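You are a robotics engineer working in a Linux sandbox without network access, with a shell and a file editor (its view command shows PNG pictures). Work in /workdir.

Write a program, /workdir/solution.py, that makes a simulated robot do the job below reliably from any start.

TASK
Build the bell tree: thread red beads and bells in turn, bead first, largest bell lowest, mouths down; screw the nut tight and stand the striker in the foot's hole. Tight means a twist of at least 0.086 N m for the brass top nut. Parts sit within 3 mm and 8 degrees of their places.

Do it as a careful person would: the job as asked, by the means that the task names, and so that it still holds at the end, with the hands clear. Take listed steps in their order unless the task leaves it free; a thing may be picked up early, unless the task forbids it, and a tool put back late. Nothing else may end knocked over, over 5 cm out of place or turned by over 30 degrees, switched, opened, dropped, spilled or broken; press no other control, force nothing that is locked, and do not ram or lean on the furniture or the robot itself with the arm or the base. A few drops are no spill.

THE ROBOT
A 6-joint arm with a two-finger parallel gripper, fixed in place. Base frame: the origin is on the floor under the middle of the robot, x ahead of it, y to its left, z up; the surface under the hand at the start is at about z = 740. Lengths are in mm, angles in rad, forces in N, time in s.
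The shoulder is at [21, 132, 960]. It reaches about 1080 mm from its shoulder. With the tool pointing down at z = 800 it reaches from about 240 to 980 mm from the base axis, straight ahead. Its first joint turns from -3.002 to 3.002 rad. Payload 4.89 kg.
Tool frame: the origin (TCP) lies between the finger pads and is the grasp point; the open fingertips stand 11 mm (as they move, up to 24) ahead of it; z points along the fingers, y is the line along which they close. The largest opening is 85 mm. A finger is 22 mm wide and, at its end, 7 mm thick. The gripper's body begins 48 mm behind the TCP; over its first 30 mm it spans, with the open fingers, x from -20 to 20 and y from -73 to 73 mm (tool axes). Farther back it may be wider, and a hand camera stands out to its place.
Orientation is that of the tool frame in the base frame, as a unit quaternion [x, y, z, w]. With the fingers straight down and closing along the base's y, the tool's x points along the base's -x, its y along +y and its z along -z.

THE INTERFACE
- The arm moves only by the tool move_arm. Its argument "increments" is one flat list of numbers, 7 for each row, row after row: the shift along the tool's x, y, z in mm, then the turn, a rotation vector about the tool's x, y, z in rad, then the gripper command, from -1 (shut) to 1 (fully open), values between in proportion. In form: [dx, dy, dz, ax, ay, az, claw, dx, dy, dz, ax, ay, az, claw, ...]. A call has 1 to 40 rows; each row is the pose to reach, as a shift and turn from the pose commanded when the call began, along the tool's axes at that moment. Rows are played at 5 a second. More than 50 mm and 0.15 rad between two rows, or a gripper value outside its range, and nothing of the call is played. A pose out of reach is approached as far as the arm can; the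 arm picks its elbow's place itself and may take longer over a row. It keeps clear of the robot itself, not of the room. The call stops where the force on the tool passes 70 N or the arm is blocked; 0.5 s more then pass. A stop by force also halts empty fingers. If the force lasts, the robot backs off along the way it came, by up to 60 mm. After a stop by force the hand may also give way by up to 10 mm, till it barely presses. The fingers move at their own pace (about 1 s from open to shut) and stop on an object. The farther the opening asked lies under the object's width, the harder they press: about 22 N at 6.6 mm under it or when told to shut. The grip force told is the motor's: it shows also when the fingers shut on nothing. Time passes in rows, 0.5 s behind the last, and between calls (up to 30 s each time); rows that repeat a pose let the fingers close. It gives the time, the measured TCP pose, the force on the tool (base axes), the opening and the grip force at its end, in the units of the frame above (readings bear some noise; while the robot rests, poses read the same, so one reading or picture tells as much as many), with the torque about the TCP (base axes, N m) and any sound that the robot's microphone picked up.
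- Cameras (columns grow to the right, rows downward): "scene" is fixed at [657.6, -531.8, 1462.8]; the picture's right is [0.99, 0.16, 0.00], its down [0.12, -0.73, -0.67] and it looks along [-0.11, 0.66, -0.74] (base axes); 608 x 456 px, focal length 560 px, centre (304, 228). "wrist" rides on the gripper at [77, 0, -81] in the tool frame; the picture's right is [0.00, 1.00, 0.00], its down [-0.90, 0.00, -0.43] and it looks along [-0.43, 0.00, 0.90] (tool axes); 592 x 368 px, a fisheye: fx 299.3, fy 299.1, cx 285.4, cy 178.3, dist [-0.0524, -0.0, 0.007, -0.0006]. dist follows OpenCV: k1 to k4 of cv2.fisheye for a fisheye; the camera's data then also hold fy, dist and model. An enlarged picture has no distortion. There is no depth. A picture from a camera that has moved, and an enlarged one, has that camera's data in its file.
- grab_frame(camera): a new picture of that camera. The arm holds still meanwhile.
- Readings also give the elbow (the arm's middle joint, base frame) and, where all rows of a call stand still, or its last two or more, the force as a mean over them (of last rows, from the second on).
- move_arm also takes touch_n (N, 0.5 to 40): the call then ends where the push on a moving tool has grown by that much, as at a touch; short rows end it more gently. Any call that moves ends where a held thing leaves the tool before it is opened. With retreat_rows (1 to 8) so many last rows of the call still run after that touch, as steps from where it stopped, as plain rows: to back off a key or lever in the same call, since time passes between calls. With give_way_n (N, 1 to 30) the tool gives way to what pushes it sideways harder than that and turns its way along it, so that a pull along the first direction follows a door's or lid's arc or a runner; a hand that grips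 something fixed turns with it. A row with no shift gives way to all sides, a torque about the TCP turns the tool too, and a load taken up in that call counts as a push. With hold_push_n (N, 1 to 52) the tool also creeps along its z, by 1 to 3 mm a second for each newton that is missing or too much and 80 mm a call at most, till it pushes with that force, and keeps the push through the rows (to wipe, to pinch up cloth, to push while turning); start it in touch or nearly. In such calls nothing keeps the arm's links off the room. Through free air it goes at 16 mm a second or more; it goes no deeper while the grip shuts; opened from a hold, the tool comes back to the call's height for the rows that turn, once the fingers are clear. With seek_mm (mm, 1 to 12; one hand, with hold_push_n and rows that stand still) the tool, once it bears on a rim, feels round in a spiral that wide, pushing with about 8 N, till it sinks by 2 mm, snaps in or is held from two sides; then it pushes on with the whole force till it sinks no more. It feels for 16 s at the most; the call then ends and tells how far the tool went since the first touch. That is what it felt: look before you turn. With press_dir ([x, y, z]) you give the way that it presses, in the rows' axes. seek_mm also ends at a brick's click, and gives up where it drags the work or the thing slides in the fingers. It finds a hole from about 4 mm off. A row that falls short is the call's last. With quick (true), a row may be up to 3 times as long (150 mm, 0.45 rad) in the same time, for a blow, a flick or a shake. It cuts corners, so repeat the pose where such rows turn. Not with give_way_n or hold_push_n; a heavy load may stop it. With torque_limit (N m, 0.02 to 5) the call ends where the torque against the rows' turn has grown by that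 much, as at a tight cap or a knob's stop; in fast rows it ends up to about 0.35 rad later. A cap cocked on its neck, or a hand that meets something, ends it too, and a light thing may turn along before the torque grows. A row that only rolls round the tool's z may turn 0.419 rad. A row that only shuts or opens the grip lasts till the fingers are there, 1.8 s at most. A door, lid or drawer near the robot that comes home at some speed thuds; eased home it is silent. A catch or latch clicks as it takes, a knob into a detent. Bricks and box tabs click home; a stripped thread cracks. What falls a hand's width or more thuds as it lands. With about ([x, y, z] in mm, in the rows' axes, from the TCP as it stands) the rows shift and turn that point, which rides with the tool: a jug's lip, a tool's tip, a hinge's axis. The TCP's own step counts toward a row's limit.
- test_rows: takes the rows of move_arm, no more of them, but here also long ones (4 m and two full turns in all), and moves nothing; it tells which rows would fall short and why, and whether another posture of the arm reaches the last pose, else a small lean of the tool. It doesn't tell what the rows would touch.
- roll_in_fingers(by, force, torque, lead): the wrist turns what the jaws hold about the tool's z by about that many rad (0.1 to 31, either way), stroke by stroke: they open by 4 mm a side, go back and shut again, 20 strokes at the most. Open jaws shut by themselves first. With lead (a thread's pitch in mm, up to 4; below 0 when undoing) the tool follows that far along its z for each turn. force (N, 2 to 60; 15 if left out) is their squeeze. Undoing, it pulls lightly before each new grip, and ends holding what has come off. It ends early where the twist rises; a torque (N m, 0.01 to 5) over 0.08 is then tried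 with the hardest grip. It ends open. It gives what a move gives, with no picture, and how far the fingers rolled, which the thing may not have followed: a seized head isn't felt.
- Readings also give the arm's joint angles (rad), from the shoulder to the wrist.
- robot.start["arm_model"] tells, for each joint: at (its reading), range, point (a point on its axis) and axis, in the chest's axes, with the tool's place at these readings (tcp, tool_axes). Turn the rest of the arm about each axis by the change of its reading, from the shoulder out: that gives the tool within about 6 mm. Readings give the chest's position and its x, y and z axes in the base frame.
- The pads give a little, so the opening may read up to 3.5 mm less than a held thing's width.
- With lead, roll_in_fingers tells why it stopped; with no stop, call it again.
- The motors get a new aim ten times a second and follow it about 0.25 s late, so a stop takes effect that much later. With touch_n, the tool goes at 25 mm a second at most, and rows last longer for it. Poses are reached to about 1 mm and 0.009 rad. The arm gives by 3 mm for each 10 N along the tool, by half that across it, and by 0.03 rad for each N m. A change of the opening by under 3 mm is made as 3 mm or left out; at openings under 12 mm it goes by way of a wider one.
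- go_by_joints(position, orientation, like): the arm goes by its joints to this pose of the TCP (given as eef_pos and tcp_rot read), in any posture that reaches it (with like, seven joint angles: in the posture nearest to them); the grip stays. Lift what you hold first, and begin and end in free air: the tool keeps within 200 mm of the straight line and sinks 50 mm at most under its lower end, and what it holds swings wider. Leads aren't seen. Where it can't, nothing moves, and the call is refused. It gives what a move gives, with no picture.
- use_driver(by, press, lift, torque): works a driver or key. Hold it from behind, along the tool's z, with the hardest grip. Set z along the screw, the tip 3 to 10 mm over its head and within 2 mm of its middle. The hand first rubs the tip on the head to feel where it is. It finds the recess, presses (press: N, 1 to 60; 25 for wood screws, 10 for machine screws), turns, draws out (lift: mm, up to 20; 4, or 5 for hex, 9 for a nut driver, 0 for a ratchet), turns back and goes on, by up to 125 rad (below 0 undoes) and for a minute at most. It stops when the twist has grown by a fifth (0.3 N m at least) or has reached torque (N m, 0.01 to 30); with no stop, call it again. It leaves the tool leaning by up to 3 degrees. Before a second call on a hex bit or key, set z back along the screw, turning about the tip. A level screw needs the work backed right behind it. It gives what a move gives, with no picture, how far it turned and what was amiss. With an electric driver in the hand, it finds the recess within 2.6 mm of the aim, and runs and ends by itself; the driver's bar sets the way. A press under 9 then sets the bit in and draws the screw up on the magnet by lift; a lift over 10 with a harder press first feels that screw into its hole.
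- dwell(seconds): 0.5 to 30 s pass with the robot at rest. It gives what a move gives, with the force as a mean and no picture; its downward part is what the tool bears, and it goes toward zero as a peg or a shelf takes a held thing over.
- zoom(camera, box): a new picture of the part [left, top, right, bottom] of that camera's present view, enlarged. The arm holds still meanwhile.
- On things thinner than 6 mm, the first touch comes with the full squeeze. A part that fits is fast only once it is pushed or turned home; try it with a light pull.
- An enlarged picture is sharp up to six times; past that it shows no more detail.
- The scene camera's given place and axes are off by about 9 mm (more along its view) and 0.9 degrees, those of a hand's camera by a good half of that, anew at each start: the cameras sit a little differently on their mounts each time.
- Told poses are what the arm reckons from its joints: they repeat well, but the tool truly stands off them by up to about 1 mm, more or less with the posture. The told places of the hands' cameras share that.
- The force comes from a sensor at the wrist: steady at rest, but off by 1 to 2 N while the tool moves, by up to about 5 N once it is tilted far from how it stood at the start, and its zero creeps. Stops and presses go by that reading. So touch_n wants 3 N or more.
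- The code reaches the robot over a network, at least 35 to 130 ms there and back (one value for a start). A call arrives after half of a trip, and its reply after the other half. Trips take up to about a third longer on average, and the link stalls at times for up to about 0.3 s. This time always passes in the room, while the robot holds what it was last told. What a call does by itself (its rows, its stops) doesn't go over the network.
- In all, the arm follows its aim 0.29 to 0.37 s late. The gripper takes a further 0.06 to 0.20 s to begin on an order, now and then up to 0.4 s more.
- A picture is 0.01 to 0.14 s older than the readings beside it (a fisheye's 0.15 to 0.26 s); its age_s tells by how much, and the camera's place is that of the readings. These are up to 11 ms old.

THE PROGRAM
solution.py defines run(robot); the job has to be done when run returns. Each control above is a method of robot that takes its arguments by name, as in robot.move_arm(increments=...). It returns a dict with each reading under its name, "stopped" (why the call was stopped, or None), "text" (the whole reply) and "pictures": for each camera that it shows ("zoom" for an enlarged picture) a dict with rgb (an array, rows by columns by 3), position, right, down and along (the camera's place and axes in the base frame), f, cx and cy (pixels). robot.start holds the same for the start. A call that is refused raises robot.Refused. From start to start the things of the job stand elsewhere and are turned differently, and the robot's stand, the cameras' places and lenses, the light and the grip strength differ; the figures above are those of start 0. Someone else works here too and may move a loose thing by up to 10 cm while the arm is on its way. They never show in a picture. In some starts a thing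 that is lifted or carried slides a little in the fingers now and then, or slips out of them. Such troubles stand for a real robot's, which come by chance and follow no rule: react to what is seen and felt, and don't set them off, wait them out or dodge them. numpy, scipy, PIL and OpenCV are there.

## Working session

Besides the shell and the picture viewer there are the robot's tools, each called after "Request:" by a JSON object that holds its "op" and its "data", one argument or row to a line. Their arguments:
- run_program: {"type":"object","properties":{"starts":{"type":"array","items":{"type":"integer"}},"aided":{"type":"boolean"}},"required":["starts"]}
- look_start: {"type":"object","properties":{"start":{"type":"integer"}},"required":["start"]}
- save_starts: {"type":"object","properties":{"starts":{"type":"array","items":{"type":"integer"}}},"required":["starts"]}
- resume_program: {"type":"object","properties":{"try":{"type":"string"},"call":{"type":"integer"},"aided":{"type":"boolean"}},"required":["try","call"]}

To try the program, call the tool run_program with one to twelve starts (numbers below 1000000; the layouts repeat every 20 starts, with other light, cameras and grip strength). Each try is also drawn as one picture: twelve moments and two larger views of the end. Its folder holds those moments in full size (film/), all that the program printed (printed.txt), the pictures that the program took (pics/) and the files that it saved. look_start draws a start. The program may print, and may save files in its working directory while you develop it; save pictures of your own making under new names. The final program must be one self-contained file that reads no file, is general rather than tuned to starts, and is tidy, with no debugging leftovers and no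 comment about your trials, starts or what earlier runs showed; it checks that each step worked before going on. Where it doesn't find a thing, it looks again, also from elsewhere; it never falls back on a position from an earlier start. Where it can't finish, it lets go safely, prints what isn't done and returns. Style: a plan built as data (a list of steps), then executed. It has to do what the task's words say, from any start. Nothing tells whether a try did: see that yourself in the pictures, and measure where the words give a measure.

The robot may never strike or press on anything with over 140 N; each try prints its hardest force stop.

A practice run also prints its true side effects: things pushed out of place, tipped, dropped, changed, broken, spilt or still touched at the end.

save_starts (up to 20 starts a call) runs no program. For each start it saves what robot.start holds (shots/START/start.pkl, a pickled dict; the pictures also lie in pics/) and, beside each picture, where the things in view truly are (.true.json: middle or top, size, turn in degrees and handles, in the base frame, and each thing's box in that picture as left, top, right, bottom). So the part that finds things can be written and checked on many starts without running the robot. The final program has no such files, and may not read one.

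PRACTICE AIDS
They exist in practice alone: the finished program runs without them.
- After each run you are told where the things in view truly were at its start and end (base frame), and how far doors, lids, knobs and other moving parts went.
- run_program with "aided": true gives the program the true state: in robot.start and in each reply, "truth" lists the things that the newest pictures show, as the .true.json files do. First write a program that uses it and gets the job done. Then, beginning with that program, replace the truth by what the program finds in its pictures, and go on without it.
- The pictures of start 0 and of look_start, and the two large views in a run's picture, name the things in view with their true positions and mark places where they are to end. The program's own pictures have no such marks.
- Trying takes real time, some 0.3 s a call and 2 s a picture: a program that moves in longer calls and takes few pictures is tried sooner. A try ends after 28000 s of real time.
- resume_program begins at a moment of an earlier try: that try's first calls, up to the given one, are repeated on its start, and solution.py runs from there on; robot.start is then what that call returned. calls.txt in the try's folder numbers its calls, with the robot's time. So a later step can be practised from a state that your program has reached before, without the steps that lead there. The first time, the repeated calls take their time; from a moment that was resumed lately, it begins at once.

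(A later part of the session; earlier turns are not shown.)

```bash
cd /workdir && ls && ls runs && wc -l src/*.py && cat src/a_head.py src/b_vision.py
```

```text
__pycache__
base.py
cal1.py
col1.py
m.png
meas.py
mk.sh
mont.py
ov.txt
ov0.png
ov1.png
overview.py
pics
runs
shots
solution.py
src
start0
t1.py
v1.py
002_start1
003_start0
004_start0
005_start0
006_start0
007_start1
007_start12
007_start19
007_start5
008_start1
009_start1
   93 src/a_head.py
  238 src/b_vision.py
  129 src/c_arm.py
  325 src/d_job.py
   34 src/z_dev.py
  819 total
"""Build the bell tree: thread beads and bells, screw on the nut, stand the striker in the foot.

Lengths are in mm, angles in rad, forces in N; places are in the robot's base frame.
"""
from dataclasses import dataclass, field

import cv2
import numpy as np
from scipy.optimize import least_squares
from scipy.spatial.transform import Rotation

UP = np.array([0.0, 0.0, 1.0])

# ---------------------------------------------------------------- the kit

TABLE_Z = 740.0     # a first guess; the height is measured at the stand
BOARD_HEIGHT = 18.0
FOOT_RADIUS, FOOT_HEIGHT = 66.0, 26.0
ROD_RADIUS, ROD_LENGTH = 3.0, 171.0
HOLE_OFFSET = 50.0  # from the rod to the striker's hole


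@dataclass(frozen=True)
class Kind:
    """A turned part. Its profile lists (radius, height) from its lower end up."""
    name: str
    colour: str
    profile: tuple
    grip_width: float

    @property
    def radius(self):
        return max(r for r, _ in self.profile)

    @property
    def height(self):
        return max(z for _, z in self.profile)


def bell(name, diameter):
    r = diameter / 2
    return Kind(name + " bell", "brass", ((r, 0), (r, 1), (r - 2.2, 9), (r - 4.2, 14), (6.7, 19.5), (6.2, 20)), diameter - 1)


BEAD = Kind("bead", "red", ((6.5, 0), (8.1, 1.7), (9, 5), (9, 15), (8.1, 18.3), (6.5, 20)), 18)
BELLS = [bell("largest", 58), bell("large", 52.8), bell("broad", 47.6),
         bell("narrow", 42.4), bell("little", 37.2), bell("smallest", 32)]
NUT = Kind("nut", "brass", ((9.5, 0), (9.5, 11), (6.1, 14.5), (3.5, 17), (0.1, 18)), 19)
STRIKER = Kind("striker", "wood", ((3.5, 0), (9, 77), (9, 92), (7, 96)), 18)
ROD_TIP = Kind("rod tip", "brass", ((3, -10), (3, -1.1), (1.9, 0)), 6)
HOLE_RING = Kind("hole", "brass", ((8.2, 0), (8.2, 0.3)), 16)
KINDS = [BEAD, *BELLS, NUT, STRIKER]


@dataclass
class Part:
    """A part as seen: the middle of its lower end, its axis, and how well its outline fitted."""
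    kind: Kind
    base: np.ndarray
    axis: np.ndarray = field(default_factory=UP.copy)
    misfit: float = 0.0

    @property
    def middle(self):
        return self.base + self.axis * self.kind.height / 2

    def surface(self, count=48):
        side = unit(np.cross(self.axis, [1, 0, 0] if abs(self.axis[0]) < 0.9 else [0, 1, 0]))
        turn = np.linspace(0, 2 * np.pi, count, endpoint=False)[:, None]
        ring = np.cos(turn) * side + np.sin(turn) * np.cross(self.axis, side)
        return np.vstack([self.base + z * self.axis + r * ring for r, z in self.kind.profile])


def unit(v):
    return np.asarray(v, float) / np.linalg.norm(v)


def heading(yaw):
    return np.array([np.cos(yaw), np.sin(yaw), 0.0])


def level(point, z):
    return np.array([point[0], point[1], z], float)


def gap(a, b):
    """Horizontal distance."""
    return float(np.hypot(a[0] - b[0], a[1] - b[1]))


def circle(centre, radius, count=16):
    return np.array([centre + radius * heading(a) for a in np.linspace(0, 2 * np.pi, count, endpoint=False)])


# ---------------------------------------------------------------- pictures

COLOURS = {"red": (-25, 12, 0.36), "wood": (10, 31, 0.2), "brass": (30, 62, 0.42)}  # hue from, to; least saturation
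DIRECTIONS = circle(np.zeros(3), 1.0, 48)[:, :2]


def white_balance(rgb):
    """Channel gains that turn the picture's bright, nearly grey surfaces grey."""
    pixels = cv2.GaussianBlur(rgb, (0, 0), 1.5)[::2, ::2].reshape(-1, 3) + 1.0
    pixels = pixels[(pixels.max(1) < 245) & (pixels.mean(1) >= np.median(pixels.mean(1)))]
    tints = np.log(pixels[:, [0, 2]] / pixels[:, [1]])
    tints = tints[(tints.sum(1) > -0.33) & (np.abs(tints).max(1) < 0.4)]
    if len(tints) < 100:
        return np.ones(3)
    tint = np.median(tints, 0)
    for reach in (0.15, 0.1, 0.1):
        near = tints[np.linalg.norm(tints - tint, axis=1) < reach]
        tint = np.median(near, 0) if len(near) else tint
    return np.exp([-tint[0], 0, -tint[1]])


class View:
    """A picture with its camera. The mount error is a shift and a turn along the camera's axes."""

    def __init__(self, picture, gains=(1, 1, 1), mount_error=np.zeros(6)):
        self.picture, self.gains = picture, gains
        axes = np.column_stack([picture["right"], picture["down"], picture["along"]])
        self.origin = picture["position"] + axes @ mount_error[:3]
        self.axes = axes @ Rotation.from_rotvec(mount_error[3:]).as_matrix()
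        self.focal = picture["f"]
        self.centre = np.array([picture["cx"], picture["cy"]])
        self.size = np.array(picture["rgb"].shape[1::-1])
        self.hsv = None

    def pixel(self, points):
        local = (np.asarray(points, float) - self.origin) @ self.axes
        if self.picture.get("model") == "fisheye":
            off = np.linalg.norm(local[..., :2], axis=-1, keepdims=True) + 1e-9
            angle = np.arctan2(off, local[..., 2:])
            bent = angle * np.polyval([*self.picture["dist"][::-1], 1], angle ** 2)
            return self.centre + self.focal * local[..., :2] * bent / off
        return self.centre + self.focal * local[..., :2] / np.maximum(local[..., 2:], 1e-6)

    def point(self, pixels, z):
        """Where the rays of pixels in an undistorted picture meet the height z."""
        slope = (np.asarray(pixels, float) - self.centre) / self.focal
        ray = np.concatenate([slope, np.ones_like(slope[..., :1])], -1) @ self.axes.T
        return self.origin + ray * (z - self.origin[2]) / np.minimum(ray[..., 2:], -1e-6)

    def scale(self, point):
        """Pixels per mm at a point."""
        return self.focal / max((point - self.origin) @ self.axes[:, 2], 1.0)

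    def shows(self, points):
        pixels = self.pixel(points)
        return bool(np.all((pixels > 0) & (pixels < self.size - 1)))

    def sample(self, image, points):
        """The image's values at a two-dimensional array of points."""
        return cv2.remap(image, self.pixel(points).astype(np.float32), None, cv2.INTER_LINEAR)

    def mask(self, colour):
        if self.hsv is None:
            smooth = cv2.GaussianBlur(self.picture["rgb"].astype(np.float32), (0, 0), 0.8)
            self.hsv = cv2.cvtColor(smooth * np.float32(self.gains) / 255, cv2.COLOR_RGB2HSV)
        low, high, saturation = COLOURS[colour]
        hue = (self.hsv[..., 0] + 180) % 360 - 180
        return ((hue > low) & (hue < high) & (self.hsv[..., 1] > saturation) & (self.hsv[..., 2] > 0.05)).astype(np.uint8)

    def share(self, colour, points):
        """The share of the points at which the picture has this colour."""
        return float(self.sample(self.mask(colour).astype(np.float32), np.array([points])).mean())


class Outline:
    """How far a blob reaches in each direction of its picture, leaving out sides that are cut off."""

    def __init__(self, view, blob, cut):
        self.view = view
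        contours = cv2.findContours(blob.astype(np.uint8), cv2.RETR_EXTERNAL, cv2.CHAIN_APPROX_NONE)[0]
        edge = max(contours, key=len)[:, 0]
        self.middle = cv2.minEnclosingCircle(edge)[0]
        reach = edge @ DIRECTIONS.T
        at_cut = cut[edge[:, 1], edge[:, 0]] | np.any((edge < 2) | (edge > view.size - 3), axis=1)
        free = ~at_cut[reach.argmax(0)]
        self.directions, self.reach = DIRECTIONS[free], reach.max(0)[free] + 0.5
        self.edge = edge

    def errors(self, part):
        """By how many mm the part would reach beyond the blob."""
        reach = (self.view.pixel(part.surface()) @ self.directions.T).max(0)
        return (reach - self.reach) / self.view.scale(part.middle)


def disc(radius):
    return cv2.getStructuringElement(cv2.MORPH_ELLIPSE, (2 * max(int(radius), 1) + 1,) * 2)


def filled(mask, scale):
    """The mask without specks, and with its bores and highlights filled in."""
    mask = cv2.morphologyEx(mask, cv2.MORPH_OPEN, disc(0.3 * scale))
    mask = cv2.morphologyEx(mask, cv2.MORPH_CLOSE, disc(0.8 * scale))
    contours = cv2.findContours(mask, cv2.RETR_EXTERNAL, cv2.CHAIN_APPROX_SIMPLE)[0]
    return cv2.drawContours(np.zeros_like(mask), contours, -1, 1, cv2.FILLED)


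def outlines(view, colour, scale, least_radius=5.5):
    """The outlines of the round blobs of a colour; blobs that run together are split."""
    mask = filled(view.mask(colour), scale)
    labels = cv2.connectedComponents(mask)[1]
    depth = cv2.distanceTransform(mask, cv2.DIST_L2, 5)
    rows, columns = np.indices(mask.shape)
    cores = []
    while depth.max() > least_radius * scale and len(cores) < 40:
        row, column = np.unravel_index(depth.argmax(), depth.shape)
        beyond = np.hypot(rows - row, columns - column) - depth[row, column]
        cores.append((labels[row, column], beyond, depth[row, column]))
        depth[(beyond < 0.6 * depth + 1) & (labels == labels[row, column])] = 0
    found = []
    for label, beyond, radius in cores:
        whole = labels == label
        blob = whole.copy() if colour == "wood" else whole & (beyond < 1.1 * radius)
        for other_label, other, _ in cores:
            if other_label == label and other is not beyond:
                blob &= beyond < other
        found.append(Outline(view, blob, cv2.dilate((whole & ~blob).astype(np.uint8), disc(2)) > 0))
    return [outline for outline in found if len(outline.reach) >= 20]


def fit(guess, seen, shifts=np.eye(3), turns=()):
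    """Shift the part along the given directions, and turn it about the given axes, onto its outlines."""
    shifts, turns = np.reshape(shifts, (-1, 3)), np.reshape(turns, (-1, 3))

    def posed(x):
        axis = Rotation.from_rotvec(x[len(shifts):] @ turns / 10).apply(guess.axis)
        return Part(guess.kind, guess.middle + x[:len(shifts)] @ shifts - axis * guess.kind.height / 2, axis)

    def errors(x):
        part = posed(x)
        return np.concatenate([outline.errors(part) for outline in seen])

    x = least_squares(errors, np.zeros(len(shifts) + len(turns)), method="lm", max_nfev=60).x
    result = least_squares(errors, x, loss="cauchy", f_scale=0.4, max_nfev=20)
    part = posed(result.x)
    part.misfit = float(np.abs(result.fun).mean())
    return part


def find_rod(view, foot_z, around, reach):
    """The place on the foot where a thin upright brass line stands, or None."""
    steps = np.arange(-reach, reach, 2.5)
    places = np.dstack([*np.meshgrid(around[0] + steps, around[1] + steps), np.full((len(steps),) * 2, foot_z)])
    brass = cv2.GaussianBlur(view.mask("brass").astype(np.float32), (0, 0), 0.8)
    aside = np.cross(places - view.origin, UP)
    aside *= 11 / (np.linalg.norm(aside, axis=2, keepdims=True) + 1e-6)
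    score = 0
    heights = np.linspace(3, ROD_LENGTH - 3, 24)
    for height in heights:
        line = places + height * UP
        flanks = (view.sample(brass, line + aside) + view.sample(brass, line - aside)) / 2
        score = score + (view.sample(brass, line) - flanks) / len(heights)
    grey = cv2.cvtColor(view.picture["rgb"], cv2.COLOR_RGB2GRAY).astype(np.float32) + 5
    speckle = cv2.blur(np.abs(grey / cv2.GaussianBlur(grey, (0, 0), 2) - 1), (3, 3))
    speckled = (view.sample(speckle, places) > 0.04).astype(np.float32)
    kernel = disc(FOOT_RADIUS / 2.5).astype(np.float32)
    score *= cv2.filter2D(speckled, -1, kernel / kernel.sum())
    best = np.unravel_index(score.argmax(), score.shape)
    return places[best] if score[best] > 0.15 else None


def rod_tip_outline(view, foot):
    """The outline of the rod's free end, or None."""
    tip = foot + ROD_LENGTH * UP
    scale = view.scale(tip)
    count, labels = cv2.connectedComponents(filled(view.mask("brass"), scale))
    along = unit(view.pixel(tip) - view.pixel(tip - 10 * UP))
    rows, columns = np.indices(labels.shape)
    offset = np.dstack([columns, rows]) - view.pixel(tip)
    lane = (np.abs(offset @ [along[1], -along[0]]) < 10 * scale) & (np.abs(offset @ along) < 14 * scale)
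    shaft = labels[lane & (offset @ along < -8 * scale)]
    if not shaft.any():
        return None
    whole = labels == np.bincount(shaft[shaft > 0], minlength=count).argmax()
    blob = whole & lane
    blob &= offset @ along > (offset @ along)[blob].max() - 6 * scale
    outline = Outline(view, blob, cv2.dilate((whole & ~lane).astype(np.uint8), disc(2)) > 0)
    ahead = outline.directions @ along > -0.01
    outline.directions, outline.reach = outline.directions[ahead], outline.reach[ahead]
    return outline if len(outline.reach) >= 20 else None


def speckles(view, foot, reach=FOOT_RADIUS - 5, resolution=2.5):
    """Places and descriptors of the speckles in the plane of the foot's top."""
    steps = np.arange(-reach - 10, reach + 10, 1 / resolution)
    x, y = np.meshgrid(steps, steps)
    grey = cv2.cvtColor(view.picture["rgb"], cv2.COLOR_RGB2GRAY)
    plan = cv2.normalize(view.sample(grey, foot + np.dstack([x, y, 0 * x])), None, 0, 255, cv2.NORM_MINMAX)
    points, descriptors = cv2.SIFT_create(1500).detectAndCompute(plan, (np.hypot(x, y) < reach).astype(np.uint8))
    places = [[*((np.array(point.pt) - 0.25) / resolution + steps[0]), 0] for point in points]
    return foot + np.reshape(places, (-1, 3)), descriptors


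def match_speckles(first, second):
    """The places of the speckles that both sets have in common, or None."""
    if min(len(first[0]), len(second[0])) < 30:
        return None
    pairs = [(a.queryIdx, a.trainIdx) for a, b in cv2.BFMatcher().knnMatch(first[1], second[1], k=2)
             if a.distance < 0.8 * b.distance]
    if len(pairs) < 30:
        return None
    a, b = first[0][[i for i, _ in pairs]], second[0][[j for _, j in pairs]]
    agree = cv2.estimateAffine2D(a[:, :2].copy(), b[:, :2].copy(), ransacReprojThreshold=0.6)[1][:, 0] > 0
    return (a[agree], b[agree]) if agree.sum() >= 30 else None


def calibrate(pictures, gains, foot):
    """The hand camera's mount error, the foot's height and the rod's tip, from several pictures of the stand.

    Also gives the largest disagreement between the pictures in mm; None if the stand isn't seen.
    """
    views = [View(picture, gains) for picture in pictures]
    marks = [speckles(view, foot) for view in views]
    matches = [match_speckles(marks[0], other) for other in marks[1:]]
    if any(match is None for match in matches):
        return None
    pixels = [(views[0].pixel(a[::len(a) // 30]), view.pixel(b[::len(b) // 30]))
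              for view, (a, b) in zip(views[1:], matches)]

    def errors(x):
        fixed = [View(picture, gains, x[:6]) for picture in pictures]
        apart = [(fixed[0].point(a, x[6]) - view.point(b, x[6]))[:, :2] for view, (a, b) in zip(fixed[1:], pixels)]
        shifts = np.array([np.zeros(2)] + [d.mean(0) for d in apart])
        return np.concatenate([(shifts - shifts.mean(0)).ravel(), *[(d - d.mean(0)).ravel() * 0.4 for d in apart], x[:3] / 50])

    x = least_squares(errors, [0, 0, 0, 0, 0, 0, foot[2]], x_scale=[1, 1, 1, 0.01, 0.01, 0.01, 1]).x
    return x[:6], x[6], float(np.abs(errors(x)[:2 * len(views)]).max())
```

```bash
cd /workdir && cat src/c_arm.py src/d_job.py src/z_dev.py mk.sh
```

```text
# ---------------------------------------------------------------- the arm

FULL_OPENING = 85.0
PALM = 48.0  # from the TCP back to the gripper's body


class Trouble(Exception):
    """A step didn't work."""


def attitude(yaw, lean=0.0):
    """The tool's axes, fingers down, facing along yaw with the camera behind; lean tips the wrist backward."""
    return (Rotation.from_euler("z", yaw) * Rotation.from_quat([0, 1, 0, 0]) * Rotation.from_euler("y", -lean)).as_matrix()


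def finger_reach(width):
    """How far the fingertips stand ahead of the TCP; they swing on 57 mm links."""
    return 11 + 57 * (np.sqrt(1 - (width / 114 - 0.108) ** 2) - 0.771)


class Arm:
    """Moves the tool in base coordinates, and takes pictures with the hand camera."""

    def __init__(self, robot):
        self.robot, self.reading = robot, robot.start
        self.opening = min(robot.start["width"], FULL_OPENING)
        self.adopt_measured()
        picture = robot.start["pictures"]["wrist"]
        self.lens = dict(picture, position=self.axes.T @ (picture["position"] - self.position),
                         **{key: self.axes.T @ picture[key] for key in ("right", "down", "along")})
        self.gains = white_balance(picture["rgb"])
        self.mount_error = np.zeros(6)

    @property
    def position(self):
        return np.array(self.reading["eef_pos"], float)

    @property
    def axes(self):
        return Rotation.from_quat(self.reading["tcp_rot"]).as_matrix()

    @property
    def width(self):
        return self.reading["width"]

    def adopt_measured(self):
        """Take the measured pose as the commanded one."""
        self.aim, self.aim_axes = self.position, self.axes
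        joints = self.reading["joint angles"]
        yaw = np.arctan2(-self.axes[0, 1], self.axes[1, 1])
        self.yaw = yaw + 2 * np.pi * np.round((joints[0] - joints[-1] - yaw) / (2 * np.pi))
        self.lean = np.arctan2(self.axes[:, 2] @ heading(yaw), -self.axes[2, 2])
        self.goal = self.position

    def move(self, position=None, yaw=None, lean=None, opening=None, step=40.0, pause=0, **options):
        """Go straight to a pose in rows of at most step mm. Returns why the move was stopped, or None."""
        goal = self.goal if position is None else np.asarray(position, float)
        yaw, lean = self.yaw if yaw is None else yaw, self.lean if lean is None else lean
        self.opening = self.opening if opening is None else float(np.clip(opening, 0, FULL_OPENING))
        count = int(max(1, np.ceil(np.linalg.norm(goal - self.aim) / step),
                        np.ceil(np.hypot(yaw - self.yaw, lean - self.lean) / 0.12)))
        shares = [*np.arange(1, count + 1) / count, *[1.0] * pause]
        start = np.array([*self.aim, self.yaw, self.lean])
        poses = [start + share * (np.array([*goal, yaw, lean]) - start) for share in shares]
        for first in range(0, len(poses), 40):
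            stopped = self.play(poses[first:first + 40], options)
            if stopped:
                return stopped
        return None

    def play(self, poses, options):
        rows = []
        for pose in poses:
            turn = Rotation.from_matrix(self.aim_axes.T @ attitude(*pose[3:])).as_rotvec()
            rows += [*(self.aim_axes.T @ (pose[:3] - self.aim)), *turn, 2 * self.opening / FULL_OPENING - 1]
        self.reading = self.robot.move_arm(increments=[float(x) for x in rows], **options)
        stopped, start, end = self.reading["stopped"], self.aim, poses[-1][:3]
        if stopped and "row's line" in stopped and np.linalg.norm(end - start) > 1:
            along = unit(end - start)
            self.goal = self.aim = start + along * ((self.position - start) @ along)
        elif stopped or "hold_push_n" in options:
            self.adopt_measured()
        else:
            self.goal = self.aim = end
            self.yaw, self.lean = poses[-1][3:]
            self.aim_axes = attitude(self.yaw, self.lean)
            if not options and np.linalg.norm(end - start) > 10:
                # In free air, what is left of the error is made up for in the next moves.
                error = self.position - end
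                self.aim = end + error * (0.3 if np.linalg.norm(error) < 1.5 else 0.8)
                twist = Rotation.from_matrix(self.axes @ self.aim_axes.T).as_rotvec()
                self.aim_axes = Rotation.from_rotvec(0.3 * twist).as_matrix() @ self.aim_axes
        return stopped

    def go(self, position=None, **how):
        """A move through free air."""
        stopped = self.move(position, **how)
        if stopped:
            raise Trouble(f"a move was {stopped}")
        if np.linalg.norm(self.position - self.goal) > 8:
            self.adopt_measured()
            raise Trouble("a pose was out of reach")

    def lower(self, z, step=3.0, force=4.0):
        """Go straight down to z, or until the tool touches. Returns whether it was stopped."""
        return bool(self.move(level(self.goal, z), step=step, touch_n=force))

    def grip(self, opening):
        self.move(opening=opening, pause=2)

    def wait(self, seconds):
        self.reading = self.robot.dwell(seconds=seconds)

    def to_tool(self, part):
        return Part(part.kind, (part.base - self.position) @ self.axes, part.axis @ self.axes, part.misfit)

    def from_tool(self, part):
        return Part(part.kind, self.position + self.axes @ part.base, self.axes @ part.axis, part.misfit)

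    def look(self, points):
        """An enlarged picture of the hand camera that takes in these points."""
        lens = View(self.lens, mount_error=self.mount_error)
        pixels = lens.pixel((np.asarray(points) - self.position) @ self.axes)
        side = float(np.clip(np.ptp(pixels, axis=0).max() + 8, 70, lens.size.min()))
        corner = np.clip((pixels.min(0) + pixels.max(0) - side) / 2, 0, lens.size - side)
        box = [int(v) for v in (*corner, *(corner + side))]
        return View(self.robot.zoom(camera="wrist", box=box)["pictures"]["zoom"], self.gains, self.mount_error)


# ---------------------------------------------------------------- the job

STACK_PITCH = 26.8  # what a bead and a bell add to the stack
NUT_TORQUE = 0.13


def around(part, margin):
    """Points that enclose a part with a margin."""
    return np.vstack([circle(end, part.kind.radius + margin) for end in (part.base, part.base + part.axis * part.kind.height)])


class Job:
    def __init__(self, robot):
        self.robot, self.arm = robot, Arm(robot)
        self.foot = level([0, 0], TABLE_Z + FOOT_HEIGHT)  # where the rod stands on the foot
        self.facing = 0.0
        self.parts = []      # the loose parts as last seen
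        self.stack = []      # what is on the rod
        self.held = None     # the part in the fingers, in tool coordinates

    @property
    def tip(self):
        return self.foot + ROD_LENGTH * UP

    @property
    def table_z(self):
        return self.foot[2] - FOOT_HEIGHT

    @property
    def travel_z(self):
        return self.tip[2] + 48

    def travel(self, position, yaw=None, lean=0.0, opening=None, z=None):
        """Go up, across and down to a pose."""
        arm = self.arm
        z = max(self.travel_z, position[2]) if z is None else z
        if arm.goal[2] < z - 5:
            arm.go(level(arm.goal, z))
        arm.go(level(position, z), yaw=self.facing if yaw is None else yaw, lean=lean, opening=opening)
        if position[2] < z - 0.5:
            arm.go(position)

    # -- the stand

    def scene(self):
        picture = self.robot.grab_frame(camera="scene")["pictures"]["scene"]
        return View(picture, white_balance(picture["rgb"]))

    def find_stand(self):
        arm = self.arm
        hint = find_rod(self.scene(), self.foot[2], [300, 0], 950)
        hints = [] if hint is None else [hint]
        hints += [650 * heading(a) for a in (0, 0.5, -0.5, 1.0, -1.0, 1.5, -1.5)]
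        for hint in hints:
            self.facing = np.arctan2(hint[1], hint[0])
            self.travel(level(hint - 30 * heading(self.facing), self.tip[2] + 110), opening=FULL_OPENING)
            foot = find_rod(arm.look(circle(level(hint, self.foot[2]), 200)), self.foot[2], hint, 220)
            if foot is not None:
                self.foot, self.facing = foot, np.arctan2(foot[1], foot[0])
                return
        raise Trouble("the stand isn't seen")

    def look_at_stand(self):
        return self.arm.look([*circle(self.foot, FOOT_RADIUS + 4), *circle(self.tip, 10)])

    def calibrate_camera(self):
        arm, ahead, left = self.arm, heading(self.facing), heading(self.facing + np.pi / 2)
        stations = [(0, 0, 50, 0), (0, 0, 50, 1.6), (0, 0, 50, 0.8), (0, 0, 50, -0.8), (0, 0, 50, -1.6),
                    (20, 0, 120, 0), (-30, 50, 45, 0), (-30, -50, 45, 0), (-85, 0, -50, 0)]
        pictures = []
        for forward, sideways, height, turn in stations:
            place = self.tip + forward * ahead + sideways * left + height * UP
            self.travel(place, yaw=self.facing + turn, z=max(place[2], self.travel_z))
            arm.wait(0.5)
            pictures.append(self.look_at_stand().picture)
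        result = calibrate(pictures, arm.gains, self.foot)
        if result is None or result[2] > 1.0:
            raise Trouble("the pictures of the stand disagree")
        arm.mount_error, self.foot[2] = result[:2]
        self.sight_rod()
        # One finger's end touches the rod's tip: that ties the camera's heights to the fingertips.
        reach = finger_reach(0)
        self.travel(self.tip + 3.5 * left + (reach + 20) * UP, opening=0)
        arm.grip(0)
        if not arm.lower(self.tip[2] + reach - 15, step=1.0, force=3.0):
            raise Trouble("the rod's tip wasn't felt")
        rise = arm.position[2] - reach - self.tip[2]
        self.foot[2] += rise
        arm.mount_error = arm.mount_error + np.r_[View(pictures[0]).axes.T @ (rise * UP), 0, 0, 0]
        self.sight_rod()
        self.go_to_station()
        arm.wait(0.5)
        self.marks = speckles(self.look_at_stand(), self.foot)
        self.marked_foot = self.foot.copy()
        DBG('calib', arm.mount_error, result[2], 'rise', rise, 'foot', self.foot)

    def sight_rod(self):
        arm = self.arm
        self.travel(level(self.foot, self.travel_z), opening=60)
        arm.wait(0.5)
        view = self.look_at_stand()
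        foot = find_rod(view, self.foot[2], self.foot, 40)
        outline = None if foot is None else rod_tip_outline(arm.look(circle(foot + ROD_LENGTH * UP, 16)), foot)
        if outline is None:
            raise Trouble("the rod's tip isn't seen")
        tip = fit(Part(ROD_TIP, foot + ROD_LENGTH * UP), [outline], np.eye(3)[:2])
        DBG('tip', tip.base, tip.misfit)
        self.foot = level(tip.base, self.foot[2])

    def go_to_station(self, lean=0.0):
        """The place from which the stand and a held part are both in plain view."""
        self.travel(level(self.foot + 30 * heading(self.facing), self.travel_z), lean=lean)

    def track_stand(self):
        view = self.look_at_stand()
        match = match_speckles(self.marks, speckles(view, self.foot))
        if match is None:
            raise Trouble("the stand isn't where it was")
        motion = cv2.estimateAffinePartial2D(match[0][:, :2].copy(), match[1][:, :2].copy())[0]
        foot = level(motion @ [*self.marked_foot[:2], 1], self.foot[2])
        DBG('track', foot - self.foot, len(match[0]))
        self.foot = self.foot + (foot - self.foot) * (1 if gap(foot, self.foot) > 0.7 else 0.3)
        return view

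    # -- loose parts

    def recognise(self, view, z):
        """The upright parts in a picture, taken to stand at the height z."""
        parts = []
        scale = view.scale(view.point(view.size / 2, z))
        for colour in COLOURS:
            for outline in outlines(view, colour, scale):
                fits = []
                for kind in KINDS:
                    if kind.colour == colour:
                        sunk = 15 if kind is STRIKER else 0
                        middle = view.point(outline.middle, z - sunk + kind.height * (0.6 if sunk else 0.5))
                        guess = Part(kind, level(middle, z - sunk))
                        fits.append((np.abs(outline.errors(guess)).mean(), guess))
                best = fit(min(fits, key=lambda f: f[0])[1], [outline], np.eye(3)[:2])
                if best.misfit < (3.5 if best.kind is STRIKER else 1.5) and gap(best.base, self.foot) > FOOT_RADIUS:
                    parts.append(best)
        return parts

    def survey_at(self, spot, reach=170):
        z = self.table_z + BOARD_HEIGHT
        self.travel(level(spot + 30 * heading(self.facing), self.travel_z + 30), opening=FULL_OPENING)
        view = self.arm.look(circle(level(spot, z), reach))
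        seen = [part for part in self.recognise(view, z) if gap(part.base, spot) < reach]
        self.parts = [part for part in self.parts if gap(part.base, spot) >= reach
                      and all(gap(part.base, other.base) > 15 for other in seen)] + seen
        DBG('survey', spot, [(p.kind.name, p.base.round().tolist(), round(p.misfit, 2)) for p in seen])

    def survey(self):
        for side in (1, -1):
            self.survey_at(self.foot + 215 * heading(self.facing + side * np.pi / 2))

    def locate(self, kind):
        arm = self.arm
        for attempt in range(4):
            known = [part for part in self.parts if part.kind is kind]
            if not known:
                self.survey()
                continue
            part = min(known, key=lambda p: gap(p.base, self.foot))
            top = part.base[2] + kind.height
            seen = []
            for height, margin in ((120, 60), (55, 25), (55, 25)):
                place = level(part.base, top + height)
                if seen:
                    arm.go(place, pause=2)
                else:
                    self.travel(place, opening=kind.grip_width + 26)
                view = arm.look(around(part, margin))
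                near = outlines(view, kind.colour, view.scale(part.middle))
                if not near:
                    break
                outline = min(near, key=lambda o: np.linalg.norm(o.middle - view.pixel(part.middle)))
                single = fit(part, [outline], np.eye(3)[:2])
                DBG('  look', kind.name, single.base, single.misfit)
                if single.misfit > 1 or (seen and gap(single.base, part.base) > 1.5):
                    break
                seen.append(outline)
                part = single
            else:
                DBG('  free', fit(part, seen).base, fit(part, seen).misfit)
                return part
            self.survey_at(part.base)
        raise Trouble(f"no {kind.name} is found")

    def pick(self, kind):
        arm = self.arm
        part = self.locate(kind)
        yaw, lean, tips = self.facing, 0.0, part.base + 2.2 * UP
        if kind is STRIKER:
            yaw, lean, tips = self.hole_yaw, 0.3, part.base + 78 * UP
            arm.go(level(part.base, part.base[2] + 150), yaw=yaw, lean=lean)
        axes = attitude(yaw, lean)
        place = tips - axes[:, 2] * (finger_reach(kind.grip_width) - (8 if lean else 0)) + (7.6 * UP if lean else 0)
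        arm.go(place + 24 * UP, opening=kind.grip_width + 20)
        if arm.lower(place[2], step=5, force=5):
            raise Trouble("the fingers met something")
        arm.grip(0)
        DBG('  width', arm.width)
        if abs(arm.width - kind.grip_width) > 2.5:
            arm.grip(kind.grip_width + 20)
            raise Trouble("nothing in the fingers")
        self.parts = [p for p in self.parts if gap(p.base, part.base) > 15]
        self.held = arm.to_tool(part)
        self.held.base[1] = 0
        self.see_held()
        arm.go(arm.goal + 20 * UP, step=10)

    def see_held(self):
        arm = self.arm
        guess = arm.from_tool(self.held)
        view = arm.look(around(guess, 10))
        near = outlines(view, guess.kind.colour, view.scale(guess.middle))
        if not near:
            raise Trouble("the part isn't seen in the fingers")
        outline = min(near, key=lambda o: np.linalg.norm(o.middle - view.pixel(guess.middle)))
        flat = fit(guess, [outline], arm.axes.T[:2])
        free = fit(flat, [outline], arm.axes.T, arm.axes.T[1])
        a, b = arm.to_tool(flat), arm.to_tool(free)
        DBG('  held', self.held.base, 'flat', a.base, a.misfit, 'free', b.base, b.axis[0], b.misfit)
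        self.held = a

    def thread(self, kind):
        arm = self.arm
        self.pick(kind)
        self.go_to_station()
        arm.wait(0.5)
        self.track_stand()
        self.see_held()
        offset = attitude(self.facing) @ self.held.base
        arm.go(self.tip - offset + 5 * UP, step=15)
        pairs = len(self.stack) // 2
        seat = self.foot[2] + pairs * STACK_PITCH + (0 if kind is BEAD else STACK_PITCH - 20)
        lowest = max(self.tip[2] - PALM + 4, seat + 1.5 - offset[2])
        inside = self.tip[2] - offset[2] - (14 if kind is BEAD else 26)
        if arm.lower(max(inside, lowest), step=2.5, force=3):
            DBG('  TOUCH at', arm.position[2] + offset[2] - self.tip[2], arm.reading['contact_force'])
            arm.look(around(arm.from_tool(self.held), 10))
            arm.move(pause=2, hold_push_n=5, seek_mm=3)
        if arm.lower(lowest, step=5, force=4):
            DBG('  TOUCH2 at', arm.position[2] + offset[2] - self.tip[2], arm.reading['contact_force'])
        arm.grip(kind.grip_width + 16)
        self.held = None
        self.stack.append(kind)
        self.go_to_station()
        self.track_stand()

    def screw_nut(self):
        arm = self.arm
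        self.pick(NUT)
        self.go_to_station()
        arm.wait(0.5)
        self.track_stand()
        self.see_held()
        offset = attitude(self.facing) @ self.held.base
        arm.go(self.tip - offset + 5 * UP, step=15)
        arm.lower(self.tip[2] - offset[2] - 8, step=1.0, force=3)
        DBG('  nut touch', arm.position[2] + offset[2] - self.tip[2])
        for _ in range(6):
            arm.reading = self.robot.roll_in_fingers(by=31, force=15, torque=NUT_TORQUE, lead=1.0)
            DBG('  roll', arm.position[2] + offset[2] - self.tip[2], arm.reading['text'].split('\n')[-3:])
            if arm.reading["stopped"]:
                break
        arm.opening = arm.width
        arm.adopt_measured()
        self.held = None
        self.go_to_station()
        self.track_stand()

    def find_hole(self):
        view = self.look_at_stand()
        best = None
        for outline in outlines(view, "brass", view.scale(self.foot)):
            place = view.point(outline.middle, self.foot[2])
            if abs(gap(place, self.foot) - HOLE_OFFSET) < 4:
                best = fit(Part(HOLE_RING, place), [outline], np.eye(3)[:2])
                DBG('hole', best.base, best.misfit, gap(best.base, self.foot))
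        if best is None:
            raise Trouble("the hole isn't seen")
        self.hole = best.base
        toward = self.foot - self.hole
        self.hole_yaw = self.facing + (np.arctan2(toward[1], toward[0]) - self.facing + np.pi) % (2 * np.pi) - np.pi

    def stand_striker(self):
        arm = self.arm
        self.find_hole()
        self.pick(STRIKER)
        offset = attitude(arm.yaw, arm.lean) @ self.held.base
        arm.go(level(arm.goal, self.foot[2] + 25 - offset[2]))
        arm.go(self.hole - offset + 25 * UP - 50 * heading(arm.yaw))
        self.see_held()
        offset = attitude(arm.yaw, arm.lean) @ self.held.base
        arm.go(self.hole - offset + 6 * UP, step=15)
        arm.look([*around(arm.from_tool(self.held), 10)])
        arm.lower(self.hole[2] - offset[2] - 30, step=2, force=3)
        DBG('  striker depth', arm.position[2] + offset[2] - self.hole[2])
        arm.grip(36)
        arm.go(arm.goal - 50 * arm.axes[:, 2], step=15)
        arm.look([*around(Part(STRIKER, self.hole - 20 * UP), 10)])
        arm.go(level(arm.goal - 30 * heading(arm.yaw), self.travel_z + 30))


def run(robot):
    job = Job(robot)
    plan = [("find the stand", job.find_stand, ()), ("calibrate the camera", job.calibrate_camera, ()),
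            ("find the parts", job.survey, ())]
    for kind in BELLS:
        plan += [("thread a bead", job.thread, (BEAD,)), (f"thread the {kind.name}", job.thread, (kind,))]
    plan += [("screw the nut tight", job.screw_nut, ()), ("stand the striker in its hole", job.stand_striker, ())]
    for name, step, arguments in plan:
        DBG('=====', name)
        try:
            step(*arguments)
        except Trouble as trouble:
            print(f"Not done: {name} ({trouble}).")
            job.arm.wait(2)
            job.scene()
            return
    print("The bell tree is built.")


# ---- development wrapper (not part of the final program)
import pickle as _pickle
np.set_printoptions(precision=2, suppress=True, linewidth=250)
_log = open('dbg.txt', 'w')
_calls = []
def DBG(*a):
    print(*[round(float(x), 2) if isinstance(x, (float, np.floating)) else x for x in a], file=_log, flush=True)
class _Spy:
    def __init__(s, robot):
        s._r = robot; s.start = robot.start; s.Refused = robot.Refused; s.n = 0
        _calls.append(('start', {}, s._slim(robot.start)))
    def _slim(s, r):
        r = dict(r)
        r['pictures'] = {k: dict(p, rgb=cv2.imencode('.jpg', p['rgb'][..., ::-1], [cv2.IMWRITE_JPEG_QUALITY, 97, cv2.IMWRITE_JPEG_SAMPLING_FACTOR, cv2.IMWRITE_JPEG_SAMPLING_FACTOR_444])[1]) for k, p in r.get('pictures', {}).items()}
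        return r
    def __getattr__(s, name):
        def call(**kw):
            r = getattr(s._r, name)(**kw); s.n += 1
            _calls.append((name, kw, s._slim(r)))
            if 'eef_pos' in r:
                extra = [x for x in r['text'].split('\n') if x.startswith(('heard', 'stopped', 'the tool went', 'fingers rolled', 'strokes'))]
                DBG(f'      #{s.n}', name[:5], r['t'], r['eef_pos'], 'F', r['contact_force'], 'Mz', r['moment'][2], 'w', r['width'], r['finger_force'], {k: v for k, v in kw.items() if k != 'increments'} or '', '!!' if extra else '', *extra)
            else:
                DBG(f'      #{s.n}', name, *[(t['name'], t['centre'], t['tilt']) for t in r.get('truth', []) if t.get('tilt', 0) > 5])
            return r
        return call
_run = run
def run(robot):
    try:
        _run(_Spy(robot))
    finally:
        _pickle.dump(_calls, open('calls.pkl', 'wb'))
#!/bin/bash
cd /workdir; cat src/a_head.py src/b_vision.py src/c_arm.py src/d_job.py src/z_dev.py > solution.py; python3 -m py_compile solution.py
```

```bash
cd /workdir && grep -v '^      #[^!]*$' runs/009_start1/dbg.txt | cut -c1-260 | sed -n '40,220p'; ls runs/009_start1
```

```text
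      #124 move_ 144.2 [572.5, 8.9, 953.1] F [1.0, -0.5, 0.2] Mz -0.01 w 18.0 31.8 {'touch_n': 3} !! stopped in row 8: the force on the tool changed by as much as was asked; the commanded pose now lies on the row's line, as far along as the tool got
  TOUCH at -10.5 [1.0, -0.5, 0.2]
      #126 move_ 160.5 [570.9, 8.7, 889.5] F [4.6, -0.5, -1.6] Mz 0.02 w 18.0 31.4 {'hold_push_n': 5, 'seek_mm': 3} !! the tool went since the first touch: [-1.6, -0.1, 0.7] stopped in row 3: it sank and bears again, or is held from two sides; the commanded po
track [0.73 0.05 0.  ] 719
===== thread the large bell
  look large bell [689.46 184.24 758.08] 0.49
  look large bell [689.76 184.24 758.08] 0.38
  look large bell [689.76 184.11 758.08] 0.39
  free [688.88 184.16 760.8 ] 0.14
  width 50.8
  held [-0.22  0.   22.82] flat [-0.11 -0.39 22.82] 0.75 free [ 2.7  -0.52 18.82] -0.1 0.38
track [-0.75 -0.19  0.  ] 707
  held [-0.11 -0.39 22.82] flat [-0.26 -0.37 22.82] 0.87 free [ 2.49 -0.45 18.64] -0.09 0.42
track [0.34 0.13 0.  ] 726
===== thread a bead
  look bead [ 598.8  -189.98  758.08] 0.11
  look bead [ 598.48 -189.96  758.08] 0.1
  look bead [ 598.46 -190.01  758.08] 0.1
  free [ 599.08 -189.97  756.92] 0.12
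  width 18.0
  held [ 0.53  0.   26.02] flat [-0.18 -1.74 26.02] 1.42 free [10.71 -0.84  2.3 ] 0.51 0.57
track [0.13 0.08 0.  ] 709
  held [-0.18 -1.74 26.02] flat [ 0.04 -0.33 26.02] 0.7 free [ 6.86 -0.77 10.37] 0.41 0.31
track [0.49 0.25 0.  ] 726
===== thread the broad bell
  look broad bell [515.67 157.14 758.08] 0.48
  look broad bell [515.7  157.38 758.08] 0.39
  look broad bell [515.73 157.36 758.08] 0.39
  free [514.87 157.27 760.85] 0.17
  width 46.1
  held [ 0.91  0.   23.42] flat [ 0.67 -0.35 23.42] 0.75 free [ 3.07 -0.31 19.93] -0.08 0.39
track [-0.5  -0.16  0.  ] 697
  held [ 0.67 -0.35 23.42] flat [ 1.01 -0.32 23.42] 0.68 free [ 3.1  -0.39 20.45] -0.07 0.38
track [1.25 0.77 0.  ] 678
===== thread a bead
  look bead [ 533.75 -190.21  758.08] 0.12
  look bead [ 533.67 -190.03  758.08] 0.08
  look bead [ 533.64 -190.05  758.08] 0.09
  free [ 533.77 -190.09  757.87] 0.11
  width 18.0
  held [-0.09  0.   26.42] flat [ 0.07 -1.92 26.42] 1.47 free [10.82 -0.66  3.17] 0.51 0.55
track [-1.29 -0.67  0.  ] 680
  held [ 0.07 -1.92 26.42] flat [-0.16 -0.91 26.42] 0.94 free [ 8.66 -0.79  6.23] 0.51 0.36
track [0.56 0.01 0.  ] 706
===== thread the narrow bell
  look narrow bell [675.57 273.36 758.08] 0.41
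  look narrow bell [675.98 272.99 758.08] 0.37
  look narrow bell [676.   273.12 758.08] 0.38
  free [674.82 273.09 761.17] 0.15
  width 40.3
  held [ 0.69  0.   24.72] flat [ 0.57 -0.3  24.72] 0.69 free [ 2.98 -0.32 21.81] -0.12 0.49
track [-0.14 -0.02  0.  ] 698
  held [ 0.57 -0.3  24.72] flat [ 0.39 -0.24 24.72] 0.62 free [ 2.83 -0.34 21.72] -0.12 0.41
      #246 move_ 302.6 [572.4, 8.4, 946.4] F [-0.1, -0.5, -1.6] Mz 0.02 w 40.3 31.0 {'touch_n': 3} !! stopped in row 10: the force on the tool changed by as much as was asked; the commanded pose now lies on the row's line, as far along as the tool got
  TOUCH at -15.4 [-0.1, -0.5, -1.6]
      #248 move_ 315.6 [571.3, 7.2, 889.2] F [2.7, 3.0, -1.7] Mz 0.0 w 40.3 31.2 {'hold_push_n': 5, 'seek_mm': 3} !! the tool went since the first touch: [-1.3, -1.6, 0.5] stopped in row 3: it sank and bears again, or is held from two sides; the commanded pose
track [-0.04  0.05  0.  ] 698
===== thread a bead
  look bead [ 598.76 -255.01  758.08] 0.12
  look bead [ 598.76 -254.8   758.08] 0.09
  look bead [ 598.74 -254.84  758.08] 0.09
  free [ 598.88 -254.88  757.79] 0.11
  width 18.0
  held [-0.59  0.   26.02] flat [-0.78 -2.07 26.02] 1.55 free [10.89 -0.82  1.34] 0.52 0.59
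track [-0.03 -0.76  0.  ] 660
  held [-0.78 -2.07 26.02] flat [-0.59 -1.06 26.02] 0.79 free [ 6.68 -1.17 10.12] 0.41 0.34
track [0.29 0.12 0.  ] 692
===== thread the little bell
  look little bell [502.04 246.29 758.08] 0.47
  look little bell [501.92 246.52 758.08] 0.37
  look little bell [501.93 246.47 758.08] 0.35
  free [500.92 246.39 760.92] 0.21
  width 35.6
  held [ 0.27  0.   24.62] flat [ 0.28 -0.52 24.62] 0.53 free [ 2.89 -0.44 21.64] -0.13 0.33
track [-0.13  0.2   0.  ] 691
  held [ 0.28 -0.52 24.62] flat [ 0.44 -0.28 24.62] 0.51 free [ 3.06 -0.39 21.82] -0.15 0.33
track [0.22 0.26 0.  ] 636
===== thread a bead
  look bead [ 533.75 -255.    758.08] 0.12
  look bead [ 533.64 -254.95  758.08] 0.08
  look bead [ 533.67 -254.95  758.08] 0.08
  free [ 533.89 -254.96  757.62] 0.1
  width 18.0
  held [ 0.48  0.   26.02] flat [ 0.56 -1.69 26.02] 1.43 free [11.28 -0.73  2.39] 0.51 0.57
track [-0.11 -0.1   0.  ] 635
  held [ 0.56 -1.69 26.02] flat [ 0.61 -0.67 26.02] 0.76 free [ 7.98 -0.81  6.67] 0.54 0.31
track [0.1  0.05 0.  ] 649
===== thread the smallest bell
  look smallest bell [602.49 171.12 758.08] 0.42
  look smallest bell [602.86 170.92 758.08] 0.35
  look smallest bell [602.84 171.   758.08] 0.36
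  free [601.4  170.96 761.68] 0.12
  width 30.4
  held [ 0.76  0.   24.92] flat [ 0.66 -0.29 24.92] 0.6 free [ 2.72 -0.36 22.6 ] -0.09 0.38
track [ 0.12 -0.04  0.  ] 634
  held [ 0.66 -0.29 24.92] flat [ 0.8  -0.34 24.92] 0.55 free [ 2.57 -0.43 23.07] -0.09 0.39
      #344 move_ 428.4 [573.3, 7.9, 947.0] F [0.3, -0.4, 0.1] Mz 0.0 w 30.4 31.7 {'touch_n': 3} !! stopped in row 10: the force on the tool changed by as much as was asked; the commanded pose now lies on the row's line, as far along as the tool got
  TOUCH at -15.0 [0.3, -0.4, 0.1]
      #346 move_ 434.4 [571.1, 7.6, 932.8] F [4.2, 0.0, -1.1] Mz 0.0 w 30.4 31.6 {'hold_push_n': 5, 'seek_mm': 3} !! the tool went since the first touch: [-2.1, 0.0, 0.6] stopped in row 3: it sank and bears again, or is held from two sides; the commanded pose 
track [0.23 0.23 0.  ] 626
===== screw the nut tight
  look nut [ 667.14 -144.94  758.08] 0.29
  look nut [ 667.1  -144.85  758.08] 0.28
  look nut [ 667.12 -144.86  758.08] 0.28
  free [ 665.68 -144.93  761.32] 0.14
  width 18.7
  held [-0.17  0.   26.02] flat [-0.35  0.38 26.02] 0.71 free [ 4.21 -0.53 20.06] -0.12 0.28
track [-0.11 -0.14  0.  ] 628
  held [-0.35  0.38 26.02] flat [-0.23 -0.8  26.02] 0.32 free [ 2.07 -0.8  23.01] -0.06 0.12
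      #370 move_ 460.5 [572.1, 8.1, 961.6] F [1.7, -1.5, -0.4] Mz 0.01 w 18.7 31.5 {'touch_n': 3} !! stopped in row 9: the force on the tool changed by as much as was asked; the commanded pose now lies on the row's line, as far along as the tool got
  nut touch -1.5
      #371 roll_ 523.0 [571.9, 7.8, 960.2] F [0.1, -0.5, -0.4] Mz 0.0 w 28.8 0.1 {'by': 31, 'force': 15, 'torque': 0.13, 'lead': 1.0} !! fingers rolled: 18.675 strokes: 7
  roll -2.9 ['chest axes: [[1.0, 0.0, 0.0], [0.0, 1.0, 0.0], [0.0, 0.0, 1.0]]', 'fingers rolled: 18.675', 'strokes: 7']
      #372 roll_ 583.6 [571.9, 7.9, 959.7] F [0.0, 0.3, -0.5] Mz 0.0 w 28.8 0.0 {'by': 31, 'force': 15, 'torque': 0.13, 'lead': 1.0} !! fingers rolled: 15.708 strokes: 6
  roll -3.4 ['chest axes: [[1.0, 0.0, 0.0], [0.0, 1.0, 0.0], [0.0, 0.0, 1.0]]', 'fingers rolled: 15.708', 'strokes: 6']
      #373 roll_ 627.9 [571.5, 7.6, 959.0] F [-0.1, 0.5, -0.5] Mz 0.0 w 28.8 0.1 {'by': 31, 'force': 15, 'torque': 0.13, 'lead': 1.0} !! fingers rolled: 6.318 strokes: 5 stopped: the twist at the wrist rose to the torque asked for
  roll -4.1 ['fingers rolled: 6.318', 'strokes: 5', 'stopped: the twist at the wrist rose to the torque asked for']
track [-0.34  0.17  0.  ] 634
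===== stand the striker in its hole
hole [644.27  10.77 766.08] 4.5 72.41
hole [565.67 -42.2  766.08] 0.44 50.45
  look striker [ 667.44 -234.91  743.08] 0.34
  look striker [ 667.76 -235.01  743.08] 0.53
  look striker [ 667.93 -234.79  743.08] 0.53
  free [ 668.98 -234.9   740.92] 0.44
  width 18.0
  held [24.83  0.   97.43] flat [17.99  2.59 97.43] 0.9 free [ 11.16   2.75 120.87] -0.31 0.6
  held [17.99  2.59 97.43] flat [24.36  1.74 97.43] 0.17 free [ 14.64   2.31 135.3 ] -0.27 0.05
      #396 move_ 652.4 [566.6, -47.8, 864.7] F [-0.7, -0.1, 0.2] Mz 0.01 w 17.6 31.3 {'touch_n': 3} !! stopped in row 6: the force on the tool changed by as much as was asked; the commanded pose now lies on the row's line, as far along as the tool got
  striker depth -1.65
calls.pkl
calls.txt
dbg.txt
film
film.png
pics
printed.txt
solution.py
```

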